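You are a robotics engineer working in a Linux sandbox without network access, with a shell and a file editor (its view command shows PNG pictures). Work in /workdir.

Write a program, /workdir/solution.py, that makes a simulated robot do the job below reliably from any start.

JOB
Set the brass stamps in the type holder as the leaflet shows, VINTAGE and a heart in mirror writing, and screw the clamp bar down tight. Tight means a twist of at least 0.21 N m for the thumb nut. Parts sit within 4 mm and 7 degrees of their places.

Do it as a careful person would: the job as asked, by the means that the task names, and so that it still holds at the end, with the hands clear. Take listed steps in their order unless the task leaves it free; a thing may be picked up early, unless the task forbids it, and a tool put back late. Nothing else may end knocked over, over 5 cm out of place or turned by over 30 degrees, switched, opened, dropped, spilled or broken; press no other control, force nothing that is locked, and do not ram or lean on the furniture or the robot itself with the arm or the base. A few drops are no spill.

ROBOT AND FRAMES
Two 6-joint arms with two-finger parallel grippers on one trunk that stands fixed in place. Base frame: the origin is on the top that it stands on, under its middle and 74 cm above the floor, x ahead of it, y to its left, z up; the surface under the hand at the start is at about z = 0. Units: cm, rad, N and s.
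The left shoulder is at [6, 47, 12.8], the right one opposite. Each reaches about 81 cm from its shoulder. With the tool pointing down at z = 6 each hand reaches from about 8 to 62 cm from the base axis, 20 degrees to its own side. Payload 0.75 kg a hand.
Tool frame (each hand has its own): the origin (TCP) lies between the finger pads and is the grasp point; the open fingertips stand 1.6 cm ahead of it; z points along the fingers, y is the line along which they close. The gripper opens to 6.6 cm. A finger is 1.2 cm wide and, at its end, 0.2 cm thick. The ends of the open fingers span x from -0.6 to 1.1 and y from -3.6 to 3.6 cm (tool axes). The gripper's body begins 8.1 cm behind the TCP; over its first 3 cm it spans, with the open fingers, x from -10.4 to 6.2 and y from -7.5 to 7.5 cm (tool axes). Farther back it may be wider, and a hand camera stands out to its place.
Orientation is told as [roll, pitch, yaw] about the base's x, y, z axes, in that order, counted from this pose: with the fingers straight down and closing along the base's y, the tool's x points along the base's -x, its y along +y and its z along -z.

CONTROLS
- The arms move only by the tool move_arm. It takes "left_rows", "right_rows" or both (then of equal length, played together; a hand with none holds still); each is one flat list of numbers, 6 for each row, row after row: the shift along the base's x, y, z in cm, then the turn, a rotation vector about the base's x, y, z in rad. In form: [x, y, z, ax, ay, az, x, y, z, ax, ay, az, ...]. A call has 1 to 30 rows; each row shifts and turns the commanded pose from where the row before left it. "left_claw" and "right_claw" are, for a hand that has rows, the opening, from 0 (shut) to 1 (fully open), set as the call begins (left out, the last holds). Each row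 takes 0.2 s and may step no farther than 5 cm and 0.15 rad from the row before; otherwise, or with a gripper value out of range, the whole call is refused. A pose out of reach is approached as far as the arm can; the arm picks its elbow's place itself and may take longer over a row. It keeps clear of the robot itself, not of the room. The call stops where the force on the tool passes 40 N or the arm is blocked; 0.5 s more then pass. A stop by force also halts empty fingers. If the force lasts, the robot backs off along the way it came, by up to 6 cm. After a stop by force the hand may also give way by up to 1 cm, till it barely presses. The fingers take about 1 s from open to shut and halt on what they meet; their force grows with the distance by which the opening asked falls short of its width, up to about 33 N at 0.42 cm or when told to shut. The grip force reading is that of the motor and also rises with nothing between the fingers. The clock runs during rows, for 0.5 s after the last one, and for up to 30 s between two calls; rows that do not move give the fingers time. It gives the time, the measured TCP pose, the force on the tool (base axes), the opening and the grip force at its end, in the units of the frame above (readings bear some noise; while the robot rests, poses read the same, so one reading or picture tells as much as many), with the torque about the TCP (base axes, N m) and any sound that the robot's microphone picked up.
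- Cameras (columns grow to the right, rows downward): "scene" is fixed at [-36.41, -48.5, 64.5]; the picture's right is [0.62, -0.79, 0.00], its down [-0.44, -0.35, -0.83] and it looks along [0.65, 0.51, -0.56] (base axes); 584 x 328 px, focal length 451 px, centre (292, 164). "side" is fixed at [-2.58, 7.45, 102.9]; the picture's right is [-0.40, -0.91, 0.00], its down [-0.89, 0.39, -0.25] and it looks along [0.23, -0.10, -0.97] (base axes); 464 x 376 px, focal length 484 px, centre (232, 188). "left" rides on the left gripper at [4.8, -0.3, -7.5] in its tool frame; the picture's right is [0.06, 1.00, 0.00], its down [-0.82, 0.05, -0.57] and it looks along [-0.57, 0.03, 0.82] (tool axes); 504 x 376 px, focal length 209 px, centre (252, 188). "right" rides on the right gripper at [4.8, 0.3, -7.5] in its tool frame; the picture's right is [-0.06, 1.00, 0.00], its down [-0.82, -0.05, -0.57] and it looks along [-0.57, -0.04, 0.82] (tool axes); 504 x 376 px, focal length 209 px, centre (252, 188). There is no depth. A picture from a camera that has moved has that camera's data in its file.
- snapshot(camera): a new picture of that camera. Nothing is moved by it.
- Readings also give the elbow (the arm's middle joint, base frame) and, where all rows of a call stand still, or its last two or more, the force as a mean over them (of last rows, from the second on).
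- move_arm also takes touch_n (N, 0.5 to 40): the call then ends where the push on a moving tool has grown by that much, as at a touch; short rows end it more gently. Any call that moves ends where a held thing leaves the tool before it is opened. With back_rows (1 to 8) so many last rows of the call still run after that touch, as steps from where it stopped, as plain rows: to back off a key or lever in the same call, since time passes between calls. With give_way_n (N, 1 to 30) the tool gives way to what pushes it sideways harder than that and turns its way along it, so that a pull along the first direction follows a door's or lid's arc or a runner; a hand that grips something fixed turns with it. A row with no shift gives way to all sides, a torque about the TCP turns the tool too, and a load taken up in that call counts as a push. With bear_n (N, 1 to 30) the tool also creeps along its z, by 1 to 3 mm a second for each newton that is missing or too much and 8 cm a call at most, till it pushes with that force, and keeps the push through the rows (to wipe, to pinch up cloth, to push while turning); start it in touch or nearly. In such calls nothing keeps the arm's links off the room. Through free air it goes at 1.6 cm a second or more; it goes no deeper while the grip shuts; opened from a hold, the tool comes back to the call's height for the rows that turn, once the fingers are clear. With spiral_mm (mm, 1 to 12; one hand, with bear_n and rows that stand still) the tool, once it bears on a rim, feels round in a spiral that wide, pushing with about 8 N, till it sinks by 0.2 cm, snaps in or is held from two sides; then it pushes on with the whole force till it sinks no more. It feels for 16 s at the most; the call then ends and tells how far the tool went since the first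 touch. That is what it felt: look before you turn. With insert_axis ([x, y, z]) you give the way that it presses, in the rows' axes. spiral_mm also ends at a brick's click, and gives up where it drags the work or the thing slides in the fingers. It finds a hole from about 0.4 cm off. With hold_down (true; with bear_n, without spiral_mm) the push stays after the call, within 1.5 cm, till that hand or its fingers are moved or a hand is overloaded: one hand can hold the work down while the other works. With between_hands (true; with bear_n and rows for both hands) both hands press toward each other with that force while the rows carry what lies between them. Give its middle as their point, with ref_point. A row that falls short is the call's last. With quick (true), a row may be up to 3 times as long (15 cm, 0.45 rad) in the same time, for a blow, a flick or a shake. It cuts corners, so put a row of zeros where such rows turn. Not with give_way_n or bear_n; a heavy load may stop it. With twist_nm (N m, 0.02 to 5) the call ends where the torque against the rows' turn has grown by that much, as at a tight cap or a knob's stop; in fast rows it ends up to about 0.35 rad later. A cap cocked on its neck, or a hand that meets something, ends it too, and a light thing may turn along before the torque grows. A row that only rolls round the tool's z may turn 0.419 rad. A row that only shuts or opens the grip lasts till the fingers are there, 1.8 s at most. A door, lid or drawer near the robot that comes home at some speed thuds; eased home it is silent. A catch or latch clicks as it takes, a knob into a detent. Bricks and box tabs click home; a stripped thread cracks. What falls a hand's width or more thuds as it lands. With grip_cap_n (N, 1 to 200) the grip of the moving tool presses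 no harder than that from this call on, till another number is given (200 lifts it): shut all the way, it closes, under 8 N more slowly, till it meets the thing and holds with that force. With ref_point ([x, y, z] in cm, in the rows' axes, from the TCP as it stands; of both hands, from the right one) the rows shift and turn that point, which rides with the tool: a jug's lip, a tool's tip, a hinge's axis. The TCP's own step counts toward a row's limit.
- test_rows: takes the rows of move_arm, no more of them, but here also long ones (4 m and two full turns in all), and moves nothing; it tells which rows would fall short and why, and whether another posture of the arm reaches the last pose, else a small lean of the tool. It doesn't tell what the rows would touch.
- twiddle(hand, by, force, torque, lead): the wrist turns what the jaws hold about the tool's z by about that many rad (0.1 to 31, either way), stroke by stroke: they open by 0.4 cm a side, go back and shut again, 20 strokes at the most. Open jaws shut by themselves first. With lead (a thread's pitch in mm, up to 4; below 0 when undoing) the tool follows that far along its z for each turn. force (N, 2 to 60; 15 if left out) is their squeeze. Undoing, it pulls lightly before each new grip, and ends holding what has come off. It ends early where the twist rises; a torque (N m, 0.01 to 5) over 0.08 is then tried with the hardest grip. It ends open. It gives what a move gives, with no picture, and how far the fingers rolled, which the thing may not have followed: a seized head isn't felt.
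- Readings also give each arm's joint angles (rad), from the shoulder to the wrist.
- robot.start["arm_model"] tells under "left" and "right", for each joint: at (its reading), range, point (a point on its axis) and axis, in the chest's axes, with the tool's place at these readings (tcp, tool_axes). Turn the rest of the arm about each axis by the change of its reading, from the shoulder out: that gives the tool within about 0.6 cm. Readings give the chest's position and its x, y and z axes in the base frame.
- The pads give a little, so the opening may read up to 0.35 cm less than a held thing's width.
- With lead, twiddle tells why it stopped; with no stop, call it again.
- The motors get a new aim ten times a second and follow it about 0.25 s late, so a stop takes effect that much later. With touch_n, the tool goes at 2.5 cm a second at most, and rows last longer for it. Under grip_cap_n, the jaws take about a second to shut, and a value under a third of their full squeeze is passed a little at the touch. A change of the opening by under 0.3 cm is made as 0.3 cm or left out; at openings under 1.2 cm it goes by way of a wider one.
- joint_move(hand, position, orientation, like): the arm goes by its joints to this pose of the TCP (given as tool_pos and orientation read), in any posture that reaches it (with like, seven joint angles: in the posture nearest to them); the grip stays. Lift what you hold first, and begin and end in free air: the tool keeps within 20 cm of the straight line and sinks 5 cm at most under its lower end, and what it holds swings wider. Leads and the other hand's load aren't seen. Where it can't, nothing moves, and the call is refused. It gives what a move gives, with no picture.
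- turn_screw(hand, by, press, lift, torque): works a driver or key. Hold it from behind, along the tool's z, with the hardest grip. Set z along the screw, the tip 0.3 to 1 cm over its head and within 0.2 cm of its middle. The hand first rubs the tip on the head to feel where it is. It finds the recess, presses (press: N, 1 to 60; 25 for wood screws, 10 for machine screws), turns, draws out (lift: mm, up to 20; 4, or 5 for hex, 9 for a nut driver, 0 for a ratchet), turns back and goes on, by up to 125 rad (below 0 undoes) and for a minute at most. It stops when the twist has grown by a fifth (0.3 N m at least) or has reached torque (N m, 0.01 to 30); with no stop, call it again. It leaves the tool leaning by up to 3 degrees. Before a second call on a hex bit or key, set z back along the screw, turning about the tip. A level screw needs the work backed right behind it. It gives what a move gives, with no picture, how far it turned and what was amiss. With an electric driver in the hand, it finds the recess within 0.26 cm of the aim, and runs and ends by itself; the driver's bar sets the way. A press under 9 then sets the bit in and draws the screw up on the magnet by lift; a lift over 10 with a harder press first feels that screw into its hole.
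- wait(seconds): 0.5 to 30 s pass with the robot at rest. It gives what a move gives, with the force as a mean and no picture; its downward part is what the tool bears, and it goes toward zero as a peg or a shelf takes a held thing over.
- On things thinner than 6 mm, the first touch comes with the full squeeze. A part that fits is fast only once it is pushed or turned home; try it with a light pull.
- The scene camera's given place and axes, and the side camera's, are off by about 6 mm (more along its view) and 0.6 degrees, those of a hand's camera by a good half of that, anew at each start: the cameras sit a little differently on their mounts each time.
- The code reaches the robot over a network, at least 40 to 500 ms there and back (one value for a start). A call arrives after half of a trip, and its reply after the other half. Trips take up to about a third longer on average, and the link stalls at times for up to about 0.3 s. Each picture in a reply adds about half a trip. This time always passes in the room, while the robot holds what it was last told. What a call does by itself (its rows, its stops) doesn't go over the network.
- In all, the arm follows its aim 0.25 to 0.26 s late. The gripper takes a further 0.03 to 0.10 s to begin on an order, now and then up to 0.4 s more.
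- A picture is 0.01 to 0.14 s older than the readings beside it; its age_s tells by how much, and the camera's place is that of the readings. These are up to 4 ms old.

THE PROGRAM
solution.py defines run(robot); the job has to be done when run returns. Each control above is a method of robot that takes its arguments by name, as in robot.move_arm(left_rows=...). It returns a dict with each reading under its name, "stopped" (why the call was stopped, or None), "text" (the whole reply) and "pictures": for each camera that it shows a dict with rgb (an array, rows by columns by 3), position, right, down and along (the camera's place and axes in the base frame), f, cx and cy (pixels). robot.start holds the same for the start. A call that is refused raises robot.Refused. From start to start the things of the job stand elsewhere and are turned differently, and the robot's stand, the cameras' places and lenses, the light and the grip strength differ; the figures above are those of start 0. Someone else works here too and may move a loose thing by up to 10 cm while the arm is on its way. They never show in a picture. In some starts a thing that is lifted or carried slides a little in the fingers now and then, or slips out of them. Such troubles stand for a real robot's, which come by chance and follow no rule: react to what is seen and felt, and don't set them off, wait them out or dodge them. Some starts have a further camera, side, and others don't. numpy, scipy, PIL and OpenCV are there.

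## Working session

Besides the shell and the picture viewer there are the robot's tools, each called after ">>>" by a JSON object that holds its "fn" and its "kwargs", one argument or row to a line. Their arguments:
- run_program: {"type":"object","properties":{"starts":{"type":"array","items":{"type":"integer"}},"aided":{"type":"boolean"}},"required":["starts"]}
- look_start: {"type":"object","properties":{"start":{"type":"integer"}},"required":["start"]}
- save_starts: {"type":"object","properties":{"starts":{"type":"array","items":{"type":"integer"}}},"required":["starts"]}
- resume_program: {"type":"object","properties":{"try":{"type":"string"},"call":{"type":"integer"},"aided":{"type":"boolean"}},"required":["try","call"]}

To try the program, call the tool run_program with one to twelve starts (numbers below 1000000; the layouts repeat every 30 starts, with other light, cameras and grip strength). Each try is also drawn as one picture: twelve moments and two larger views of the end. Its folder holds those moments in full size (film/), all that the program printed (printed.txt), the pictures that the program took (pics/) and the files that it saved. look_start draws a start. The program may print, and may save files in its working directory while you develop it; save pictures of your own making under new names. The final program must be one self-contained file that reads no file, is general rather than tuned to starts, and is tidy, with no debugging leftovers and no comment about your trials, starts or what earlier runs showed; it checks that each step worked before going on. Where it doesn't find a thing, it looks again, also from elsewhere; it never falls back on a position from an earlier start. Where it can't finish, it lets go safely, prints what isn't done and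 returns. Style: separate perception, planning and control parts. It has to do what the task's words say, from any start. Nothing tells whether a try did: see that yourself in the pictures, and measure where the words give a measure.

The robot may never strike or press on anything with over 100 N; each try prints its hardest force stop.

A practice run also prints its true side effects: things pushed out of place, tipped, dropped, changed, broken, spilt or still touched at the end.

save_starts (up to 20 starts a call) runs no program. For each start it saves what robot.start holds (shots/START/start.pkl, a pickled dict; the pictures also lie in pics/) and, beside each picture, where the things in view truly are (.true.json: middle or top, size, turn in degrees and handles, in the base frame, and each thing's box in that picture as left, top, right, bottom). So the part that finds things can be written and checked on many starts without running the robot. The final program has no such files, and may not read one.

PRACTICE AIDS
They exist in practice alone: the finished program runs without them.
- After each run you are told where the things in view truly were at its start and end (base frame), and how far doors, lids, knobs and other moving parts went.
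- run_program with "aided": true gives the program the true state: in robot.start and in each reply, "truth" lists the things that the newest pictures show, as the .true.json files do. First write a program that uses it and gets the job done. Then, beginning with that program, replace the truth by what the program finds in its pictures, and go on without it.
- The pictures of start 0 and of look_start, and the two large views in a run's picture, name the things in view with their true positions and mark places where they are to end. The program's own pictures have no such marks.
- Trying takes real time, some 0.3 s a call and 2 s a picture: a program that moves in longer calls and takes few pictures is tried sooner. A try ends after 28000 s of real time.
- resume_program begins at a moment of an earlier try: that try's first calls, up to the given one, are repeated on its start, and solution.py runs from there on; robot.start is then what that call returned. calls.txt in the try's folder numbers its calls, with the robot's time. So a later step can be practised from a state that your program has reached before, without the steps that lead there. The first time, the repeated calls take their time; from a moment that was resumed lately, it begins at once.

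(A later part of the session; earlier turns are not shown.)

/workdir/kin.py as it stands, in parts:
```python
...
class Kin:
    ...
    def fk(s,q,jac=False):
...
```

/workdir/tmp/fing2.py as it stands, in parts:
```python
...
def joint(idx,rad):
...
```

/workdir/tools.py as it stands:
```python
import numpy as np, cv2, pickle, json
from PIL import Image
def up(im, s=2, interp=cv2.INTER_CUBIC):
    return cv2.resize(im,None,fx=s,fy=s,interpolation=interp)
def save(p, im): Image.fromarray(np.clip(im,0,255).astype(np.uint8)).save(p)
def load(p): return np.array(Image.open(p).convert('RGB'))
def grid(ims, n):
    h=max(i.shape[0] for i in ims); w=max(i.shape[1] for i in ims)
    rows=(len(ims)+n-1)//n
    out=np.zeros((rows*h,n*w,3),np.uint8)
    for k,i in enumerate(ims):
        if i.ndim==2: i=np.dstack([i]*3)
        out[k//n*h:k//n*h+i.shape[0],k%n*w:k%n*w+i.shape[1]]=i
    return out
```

View /workdir/tmp/a.png

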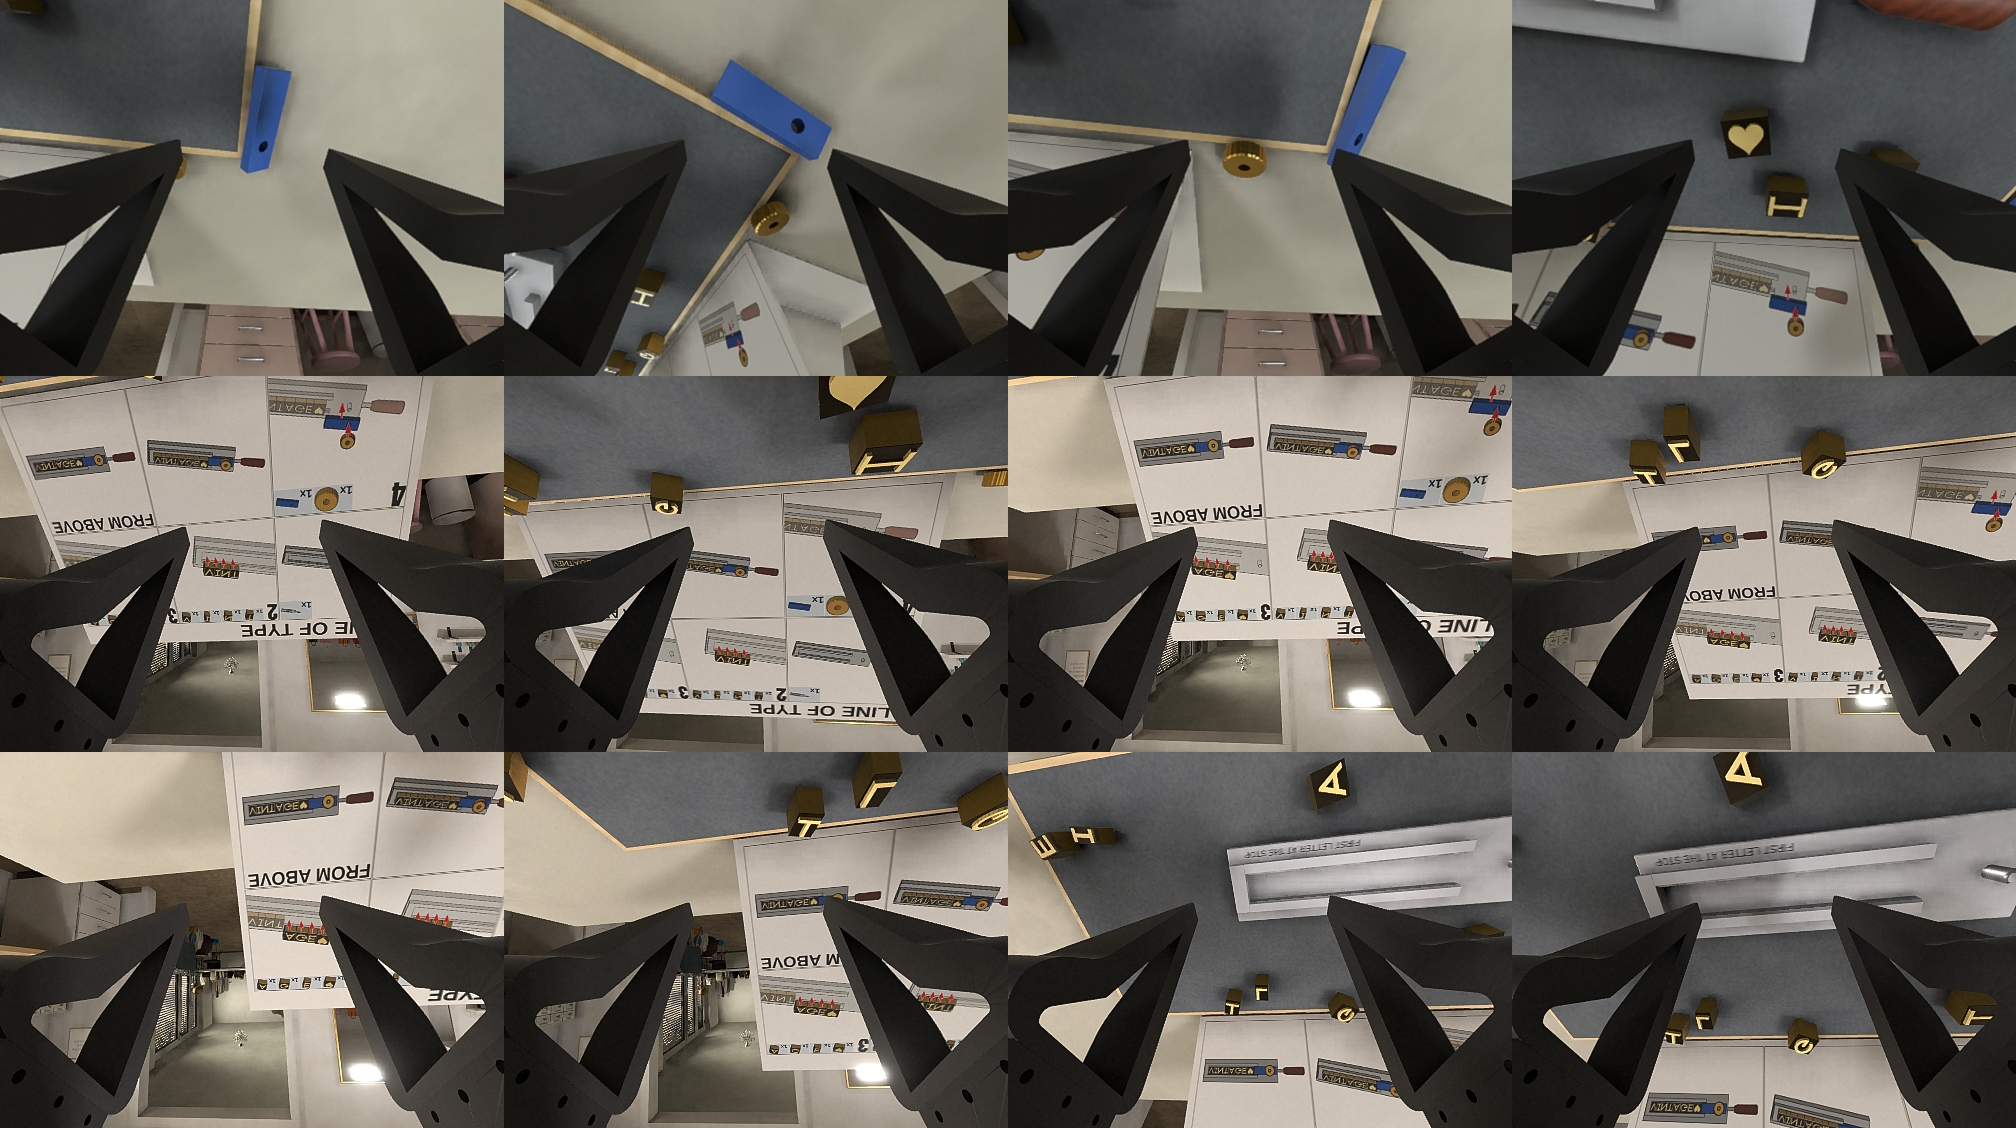

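```bash
cd /workdir && df -h . | tail -1 && python3 -c "
from vis0 import *
import glob
S=pickle.load(open('shots/0/start.pkl','rb'))
for h in ('left','right'):
    K=Kin(S,h); p,R,Jc=K.fk(np.zeros(6),True); print(h,p,R,Jc[3:].T,K.rng,sep='\n'); print(S['arm_model'][h].keys())
    print(K.at, K.pt)
for s in range(30):
    T_={}
    for f in glob.glob(f'shots/{s}/pics/*.true.json'):
        for t in json.load(open(f))['things']: T_[t['name']]=t
    S=pickle.load(open(f'shots/{s}/start.pkl','rb'))
    K=Kin(S,'left'); p0=K.fk(np.zeros(6))[0];K=Kin(S,'right'); p1=K.fk(np.zeros(6))[0]
    b,l,h=T_['type board'],T_['leaflet'],T_['type holder']
    print(s,b['centre'],b['yaw'],b['foot_top_z'],'L',l['centre'],l['yaw'],l['size'],'H',h['centre'],h['yaw'],h['tilt'],len(T_),p0,p1,S['chest position'])
"
```

```text
/dev/vda        252G  1.7G   80G   3% /
left
[11.95  47.004 92.779]
[[ 1.     0.001 -0.001]
 [-0.001  1.     0.   ]
 [ 0.001 -0.     1.   ]]
[[ 0.  0. -1.]
 [ 0.  1.  0.]
 [ 0.  1.  0.]
 [-0. -0. -1.]
 [ 0.  1. -0.]
 [-0. -0. -1.]]
[[-3.054  3.054]
 [-1.815  1.222]
 [ 0.035  3.107]
 [-3.054  3.054]
 [-1.833  2.199]
 [-3.054  3.054]]
dict_keys(['at', 'range', 'point', 'axis', 'slides', 'tcp', 'tool_axes'])
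[0.897 0.263 1.124 0.001 1.778 0.89 ] [[ 6.   47.    8.  ]
 [ 6.   47.   12.8 ]
 [14.44 36.42 40.23]
 [26.7  21.05 43.89]
 [32.83 13.36 45.72]
 [32.68 13.54 35.25]]
right
[ 11.94  -47.006  92.776]
[[ 1.    -0.001 -0.001]
 [ 0.001  1.    -0.   ]
 [ 0.001  0.     1.   ]]
[[ 0.  0.  1.]
 [ 0.  1.  0.]
 [ 0.  1.  0.]
 [-0. -0.  1.]
 [-0.  1.  0.]
 [-0. -0.  1.]]
[[-3.054  3.054]
 [-1.815  1.222]
 [ 0.035  3.107]
 [-3.054  3.054]
 [-1.833  2.199]
 [-3.054  3.054]]
dict_keys(['at', 'range', 'point', 'axis', 'slides', 'tcp', 'tool_axes'])
[0.888 0.178 1.36  0.002 1.626 0.882] [[  6.   -47.     8.  ]
 [  6.   -47.    12.8 ]
 [ 13.05 -38.32  41.27]
 [ 25.66 -22.81  41.92]
 [ 31.97 -15.06  42.24]
 [ 31.81 -15.23  31.77]]
0 [24.0, 2.0, 0.6] -90.0 [0.0, 1.1] L [48.5, 2.0, 13.3] -90.0 [42.0, 19.3, 26.5] H [21.0, 5.5, 2.6] -90.0 0 15 [11.95  47.004 92.779] [ 11.94  -47.006  92.776] [-0.01, -0.01, 12.8]
1 [23.1, -3.0, 0.6] -89.0 [0.0, 1.1] L [48.5, -3.0, 13.3] -90.0 [42.0, 19.3, 26.5] H [20.1, 0.5, 2.6] -89.0 0 15 [11.956 47.008 92.779] [ 11.96  -47.001  92.782] [-0.01, 0.01, 12.82]
2 [29.0, -3.0, 0.6] -90.0 [0.0, 1.1] L [54.2, -2.2, 13.3] -91.0 [42.0, 19.3, 26.5] H [26.0, 0.5, 2.6] -90.0 0 15 [11.937 47.001 92.78 ] [ 11.944 -46.991  92.779] [-0.0, 0.0, 12.8]
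3 [33.0, -7.7, 0.6] -90.0 [0.0, 1.1] L [58.9, -3.7, 13.3] -92.0 [42.0, 19.3, 26.5] H [26.2, 6.2, 2.6] -96.0 0 15 [11.943 47.006 92.774] [ 11.96  -47.008  92.788] [0.01, 0.0, 12.79]
4 [29.0, 2.0, 0.6] -90.0 [0.0, 1.1] L [53.7, 1.9, 13.3] -90.0 [42.0, 19.3, 26.5] H [17.8, 2.7, 2.6] -102.0 0 15 [11.941 47.005 92.785] [ 11.943 -47.009  92.773] [-0.0, -0.0, 12.79]
5 [29.0, -3.0, 0.6] -90.0 [0.0, 1.1] L [53.5, -3.0, 13.3] -90.0 [42.0, 19.3, 26.5] H [14.9, -10.0, 2.6] 78.0 0 15 [11.961 46.997 92.786] [ 11.949 -46.993  92.778] [0.0, 0.0, 12.8]
6 [24.0, -3.0, 0.6] -90.0 [0.0, 1.1] L [48.5, -3.0, 13.3] -90.0 [42.0, 19.3, 26.5] H [17.3, -2.9, 2.6] -91.0 0 15 [11.949 46.996 92.78 ] [ 11.941 -46.992  92.781] [-0.01, 0.01, 12.79]
7 [23.4, -4.0, 0.6] -90.0 [0.0, 1.1] L [49.4, -4.9, 13.3] -90.0 [42.0, 19.3, 26.5] H [16.7, -4.5, 2.6] 66.0 0 15 [11.93 47.   92.78] [ 11.949 -47.009  92.769] [-0.01, -0.01, 12.8]
8 [34.0, -8.0, 0.6] -90.0 [0.0, 1.1] L [58.6, -8.4, 13.3] -90.0 [42.0, 19.3, 26.5] H [29.9, -8.0, 2.6] 93.0 0 15 [11.944 47.004 92.775] [ 11.95  -46.999  92.786] [-0.01, 0.01, 12.81]
9 [29.0, 2.0, 0.6] -90.0 [0.0, 1.1] L [54.1, -0.3, 13.3] -90.0 [42.0, 19.3, 26.5] H [18.3, 11.5, 2.6] 94.0 0 15 [11.929 47.    92.773] [ 11.948 -47.003  92.77 ] [0.01, 0.01, 12.8]
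10 [24.0, -3.0, 0.6] -90.0 [0.0, 1.1] L [48.5, -3.0, 13.3] -90.0 [42.0, 19.3, 26.5] H [21.0, 0.5, 2.6] -90.0 0 15 [11.945 47.    92.779] [ 11.937 -47.006  92.783] [-0.02, 0.01, 12.82]
11 [29.0, 7.0, 0.6] -90.0 [0.0, 1.1] L [53.5, 7.0, 13.3] -90.0 [42.0, 19.3, 26.5] H [26.0, 10.5, 2.6] -90.0 0 15 [11.949 46.993 92.783] [ 11.951 -46.998  92.782] [0.02, 0.0, 12.79]
12 [29.0, -3.0, 0.6] -90.0 [0.0, 1.1] L [53.5, -3.0, 13.3] -90.0 [42.0, 19.3, 26.5] H [21.7, 9.1, 2.6] -95.0 0 15 [11.948 46.992 92.785] [ 11.962 -47.011  92.774] [0.01, 0.01, 12.81]
13 [29.0, 2.0, 0.6] -90.0 [0.0, 1.1] L [53.8, 2.3, 13.3] -90.0 [42.0, 19.3, 26.5] H [26.0, 5.5, 2.6] -90.0 0 15 [11.947 47.003 92.772] [ 11.962 -47.006  92.771] [0.0, -0.0, 12.79]
14 [24.0, -3.0, 0.6] -90.0 [0.0, 1.1] L [49.2, -2.3, 13.3] -90.0 [42.0, 19.3, 26.5] H [21.0, 0.5, 2.6] -90.0 0 15 [11.945 46.996 92.765] [ 11.954 -46.999  92.783] [-0.02, -0.01, 12.79]
15 [24.0, 2.0, 0.6] -90.0 [0.0, 1.1] L [48.5, 2.0, 13.3] -90.0 [42.0, 19.3, 26.5] H [21.0, 5.5, 2.6] -90.0 0 15 [11.951 47.003 92.774] [ 11.945 -47.007  92.776] [-0.0, 0.0, 12.82]
16 [34.0, -3.0, 0.6] -90.0 [0.0, 1.1] L [59.0, -1.1, 13.3] -91.0 [42.0, 19.3, 26.5] H [31.0, 0.5, 2.6] -90.0 0 15 [11.947 47.001 92.784] [ 11.94  -47.007  92.776] [0.01, -0.01, 12.8]
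17 [24.0, 2.0, 0.6] -90.0 [0.0, 1.1] L [49.1, 0.0, 13.3] -91.0 [42.0, 19.3, 26.5] H [18.6, 6.3, 2.6] -88.0 0 15 [11.937 46.995 92.778] [ 11.945 -47.002  92.782] [0.01, -0.02, 12.81]
18 [31.2, 2.7, 0.6] -90.0 [0.0, 1.1] L [57.4, 2.1, 13.3] -90.0 [42.0, 19.3, 26.5] H [25.0, 1.3, 2.6] -119.0 0 15 [11.942 46.996 92.785] [ 11.959 -47.003  92.777] [-0.0, 0.0, 12.8]
19 [29.0, -3.0, 0.6] -90.0 [0.0, 1.1] L [53.5, -3.0, 13.3] -90.0 [42.0, 19.3, 26.5] H [26.0, 0.5, 2.6] -90.0 0 15 [11.942 47.001 92.777] [ 11.947 -47.001  92.774] [0.01, 0.01, 12.79]
20 [34.0, -3.0, 0.6] -90.0 [0.0, 1.1] L [58.5, -3.0, 13.3] -90.0 [42.0, 19.3, 26.5] H [31.0, 0.5, 2.6] -90.0 0 15 [11.947 47.003 92.761] [ 11.953 -46.993  92.766] [-0.01, 0.0, 12.8]
21 [33.6, 3.1, 0.6] -89.0 [0.0, 1.1] L [58.5, 2.0, 13.3] -90.0 [42.0, 19.3, 26.5] H [30.5, 6.6, 2.6] -89.0 0 15 [11.938 47.    92.775] [ 11.954 -47.01   92.781] [0.01, 0.01, 12.8]
22 [27.2, -1.7, 0.6] -90.0 [0.0, 1.1] L [53.1, -6.1, 13.3] -89.0 [42.0, 19.3, 26.5] H [24.3, 1.8, 2.6] -90.0 0 15 [11.947 46.998 92.774] [ 11.946 -46.995  92.777] [-0.01, 0.01, 12.8]
23 [29.0, -8.0, 0.6] -90.0 [0.0, 1.1] L [54.2, -9.6, 13.3] -92.0 [42.0, 19.3, 26.5] H [20.1, -3.2, 2.6] 114.0 0 15 [11.951 47.004 92.78 ] [ 11.955 -46.998  92.784] [-0.01, 0.01, 12.79]
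24 [29.0, 2.0, 0.6] -90.0 [0.0, 1.1] L [54.1, 3.7, 13.3] -91.0 [42.0, 19.3, 26.5] H [26.0, 5.5, 2.6] -90.0 0 15 [11.923 47.005 92.777] [ 11.951 -47.007  92.773] [-0.0, -0.01, 12.8]
25 [34.0, 7.0, 0.6] -90.0 [0.0, 1.1] L [59.0, 6.8, 13.3] -91.0 [42.0, 19.3, 26.5] H [31.0, 10.5, 2.6] -90.0 0 15 [11.945 46.998 92.781] [ 11.946 -46.995  92.779] [-0.0, 0.0, 12.81]
26 [24.0, -3.0, 0.6] -90.0 [0.0, 1.1] L [49.0, -1.6, 13.3] -91.0 [42.0, 19.3, 26.5] H [21.0, 0.5, 2.6] -90.0 0 15 [11.945 46.998 92.783] [ 11.949 -47.001  92.778] [-0.02, 0.01, 12.79]
27 [29.0, 2.0, 0.6] -90.0 [0.0, 1.1] L [54.0, 0.5, 13.3] -89.0 [42.0, 19.3, 26.5] H [17.0, -15.3, 2.6] 88.0 0 15 [11.942 47.003 92.769] [ 11.946 -46.993  92.783] [0.01, 0.01, 12.77]
28 [24.0, -3.0, 0.6] -90.0 [0.0, 1.1] L [34.9, 84.0, 13.3] -90.0 [42.0, 19.3, 26.5] H [21.0, 0.5, 2.6] -90.0 0 15 [11.943 47.003 92.786] [ 11.943 -47.006  92.775] [0.0, 0.0, 12.81]
29 [29.0, 2.0, 0.6] -90.0 [0.0, 1.1] L [53.5, 2.0, 13.3] -90.0 [42.0, 19.3, 26.5] H [26.0, 5.5, 2.6] -90.0 0 15 [11.95  46.992 92.77 ] [ 11.963 -47.004  92.776] [0.01, -0.0, 12.8]
```

```bash
cd /workdir && python3 -c "
from tools import *
save('tmp/a.png',grid([load(f'shots/{s}/pics/000_scene.png') for s in (3,5,8,11,15,20,23,26,29)],3))
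"
```

```text
(no output)
```

View /workdir/tmp/a.png

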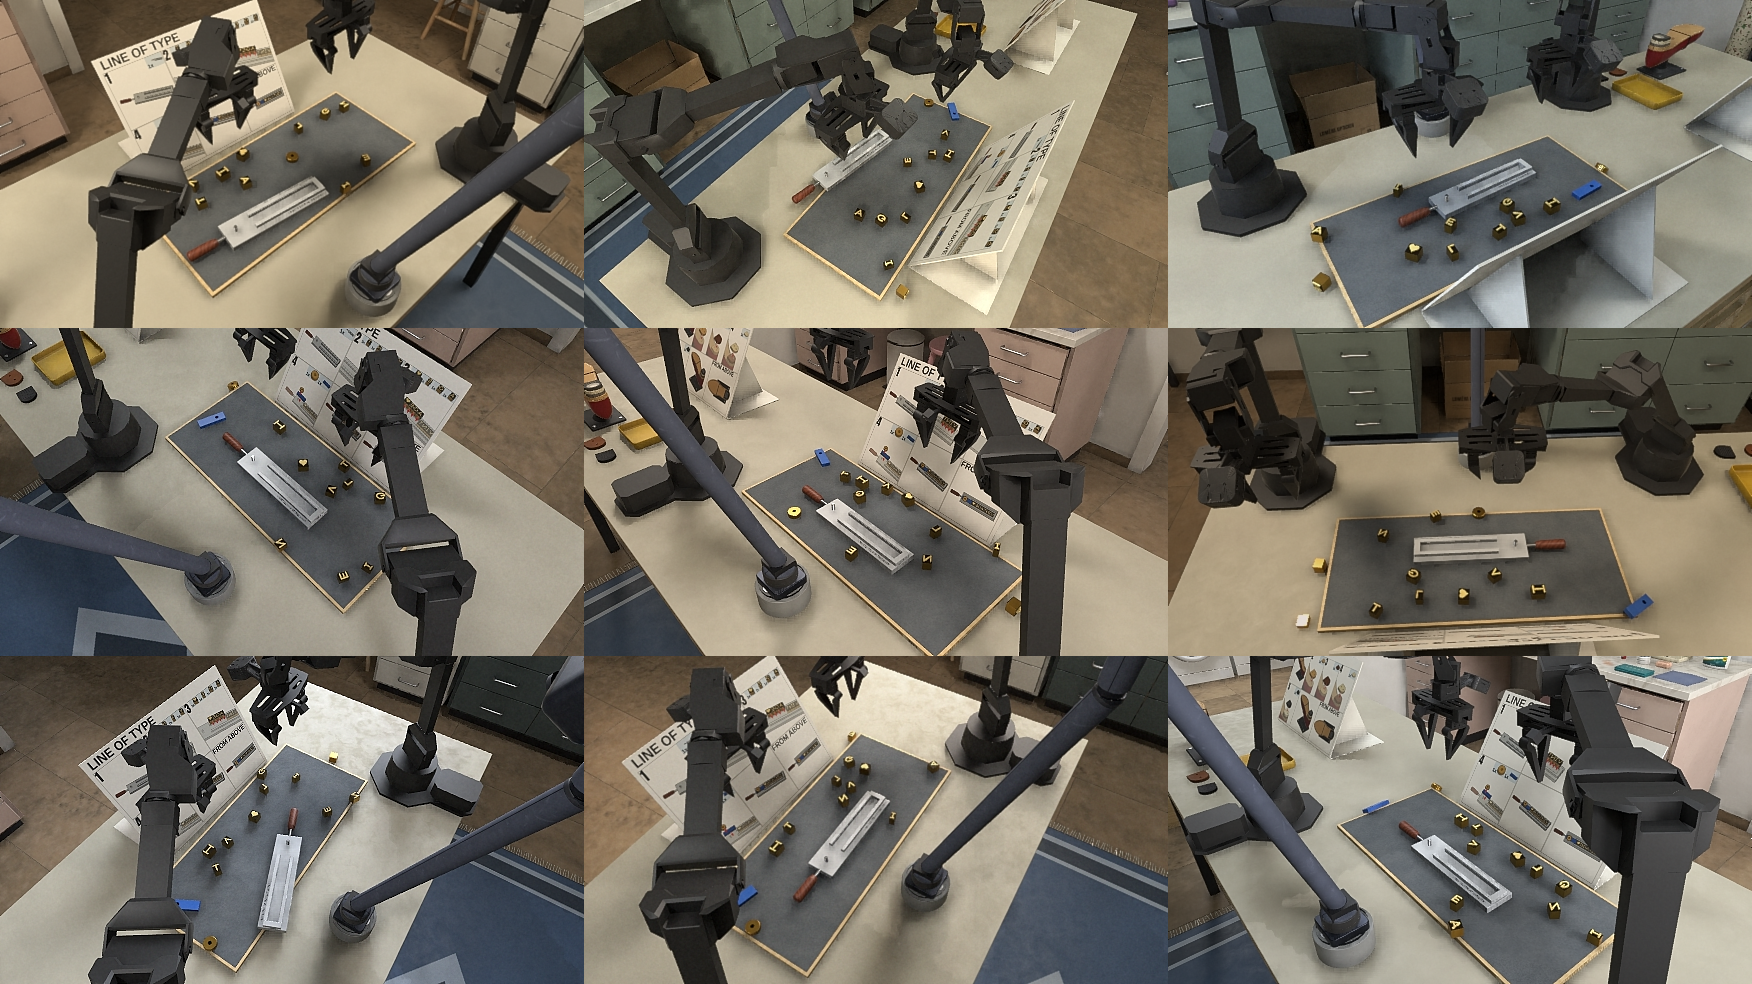

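```bash
mkdir -p /workdir/src && cd /workdir/src && cat > a_base.py <<'EOF'
"""Set the line VINTAGE + heart in the type holder and clamp it with the bar and the thumb nut.

Parts of this file: geometry, control (the arms), perception (the hand cameras), planning
(grasps and paths) and the job itself. Lengths are in cm, angles in rad, poses are 4 x 4 matrices.
"""
import itertools
import math

import cv2
import numpy as np

# ----------------------------------------------------------------------------------------------
# Geometry
# ----------------------------------------------------------------------------------------------

X, Y, Z = np.eye(3)
SIDE = {'left': 1, 'right': -1}


def rot(vector):
    """Rotation matrix of a rotation vector."""
    return cv2.Rodrigues(np.asarray(vector, float))[0]


def rotvec(matrix):
    """Rotation vector of a rotation matrix."""
    skew = np.array([matrix[2, 1] - matrix[1, 2], matrix[0, 2] - matrix[2, 0], matrix[1, 0] - matrix[0, 1]]) / 2
    if np.trace(matrix) > 2.99:
        return skew
    return cv2.Rodrigues(np.ascontiguousarray(matrix))[0].ravel()


def pose(position=(0, 0, 0), rotation=np.eye(3)):
    result = np.eye(4)
    result[:3, :3], result[:3, 3] = rotation, position
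    return result


def flat_pose(x, y, z, yaw):
    return pose((x, y, z), rot(yaw * Z))


def inverse(frame):
    return pose(-frame[:3, 3] @ frame[:3, :3], frame[:3, :3].T)


def apply(frame, points):
    return np.asarray(points) @ frame[:3, :3].T + frame[:3, 3]


def shifted(frame, shift):
    return pose(frame[:3, 3] + shift, frame[:3, :3])


def twisted(frame, twist, pivot):
    """The frame turned by twist[3:] about the pivot and shifted by twist[:3]."""
    turn = rot(twist[3:])
    return pose(turn @ (frame[:3, 3] - pivot) + pivot + twist[:3], turn @ frame[:3, :3])


def difference(start, end):
    """Shift and rotation vector that take one pose to another."""
    return np.r_[end[:3, 3] - start[:3, 3], rotvec(end[:3, :3] @ start[:3, :3].T)]


def unit(vectors):
    return vectors / (np.linalg.norm(vectors, axis=-1, keepdims=True) + 1e-12)


def yaw_of(frame):
    return math.atan2(frame[1, 0], frame[0, 0])


def tool_pose(position, roll=0.0, pitch=0.0, yaw=0.0):
    """Tool pose in the robot's convention: all angles zero is fingers straight down."""
    return pose(position, rot(yaw * Z) @ rot(pitch * Y) @ rot(roll * X) @ np.diag([-1.0, 1.0, -1.0]))


UPPER_ARM = np.array([5.95, 0.0, 30.0])
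FOREARM, HAND_LENGTH = 30.0, 20.0


def shoulder(hand):
    return np.array([6.0, 47.0 * SIDE[hand], 12.8])


def arm_frames(hand, q):
    """Tool pose, joint axes and joint positions at the joint angles q."""
    axes, frames, turn = [], [], np.eye(3)
    for axis, angle in zip((Z, Y, Y, Z, Y, Z), q):
        axes.append(turn @ axis)
        turn = turn @ rot(axis * angle)
        frames.append(turn)
    elbow = shoulder(hand) + frames[1] @ UPPER_ARM
    wrist = elbow + FOREARM * frames[2][:, 2]
    joints = [shoulder(hand)] * 2 + [elbow] + [wrist] * 3
    return pose(wrist + HAND_LENGTH * turn[:, 2], turn), np.array(axes), np.array(joints)


def forward(hand, q):
    return arm_frames(hand, q)[0]


def joint_angles(hand, tool):
    """Elbow-up joint angles for a tool pose; a pose out of reach gives a straight elbow."""
    x, y, z = tool[:3, 3] - HAND_LENGTH * tool[:3, 2] - shoulder(hand)
    upper, kink = math.hypot(*UPPER_ARM), math.atan2(UPPER_ARM[0], UPPER_ARM[2])
    cosine = (x * x + y * y + z * z - upper ** 2 - FOREARM ** 2) / (2 * upper * FOREARM)
    bend = math.acos(min(1.0, max(-1.0, cosine)))
    waist = math.atan2(y, x)
    lean = math.atan2(math.hypot(x, y), z) - math.atan2(FOREARM * math.sin(bend), upper + FOREARM * math.cos(bend))
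    w = (rot(waist * Z) @ rot((lean + bend) * Y)).T @ tool[:3, :3]
    return np.array([waist, lean - kink, bend + kink, math.atan2(w[1, 2], w[0, 2]),
                     math.acos(min(1.0, max(-1.0, w[2, 2]))), math.atan2(w[2, 1], -w[2, 0])])


def joint_path(hand, start, end, spacing=3.0):
    """Joint angles along a straight line of the TCP, with the wrist roll staying inside its range."""
    first, last = forward(hand, start), forward(hand, end)
    normal = np.cross(first[:3, 2], last[:3, 2])
    swing = unit(normal) * math.atan2(np.linalg.norm(normal), first[:3, 2] @ last[:3, 2])
    shift = last[:3, 3] - first[:3, 3]
    count = math.ceil(max(np.linalg.norm(shift) / spacing, np.abs(end - start).max() / 0.25, 1))
    path = []
    for part in np.arange(1, count) / count:
        q = joint_angles(hand, pose(first[:3, 3] + part * shift, rot(part * swing) @ first[:3, :3]))
        q[5] = start[5] + part * (end[5] - start[5])
        path.append(q)
    return path + [end]


EOF
cat > b_control.py <<'EOF'
# ----------------------------------------------------------------------------------------------
# Control
# ----------------------------------------------------------------------------------------------

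FULL_OPENING = 6.6
JOINT_TOLERANCE = np.array([0.0007, 0.0008, 0.001, 0.002, 0.002, 0.004])


class Trouble(Exception):
    """A step did not work out."""


class Arm:
    """Moves one arm in joint space and makes up for the dead band that friction gives each joint."""

    def __init__(self, robot, hand):
        self.robot, self.hand = robot, hand
        self.band = np.array([0.005, 0.012, 0.011, 0.008, 0.005, 0.005])
        self.lead = np.zeros(6)
        self.read(robot.start)

    def read(self, reply):
        self.q = joint_angles(self.hand, tool_pose(reply[self.hand + '_tool_pos'], *reply[self.hand + '_orientation']))
        self.width = reply[self.hand + '_width']
        self.force = np.array(reply[self.hand + '_wrist_force'])
        self.reply = reply

    def send(self, rows, opening=None, **options):
        options[self.hand + '_rows'] = [float(value) for row in rows for value in row]
        if opening is not None:
            options[self.hand + '_claw'] = float(np.clip(opening / FULL_OPENING, 0, 1))
        self.read(self.robot.move_arm(**options))
        return self.reply['stopped']

    def follow(self, path, opening=None, **options):
        """Run through the joint angles of the path. Returns why the move was stopped, or None."""
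        rows, at, aim = [], self.q, forward(self.hand, self.q + self.lead)
        for q in path:
            moving = np.abs(q - at) > JOINT_TOLERANCE
            at = np.where(moving, q, at)
            self.lead = np.where(moving, np.sign(q - at + 0 * q), 0) if False else self.lead
        return rows

EOF
echo
```

```text
(no output)
```

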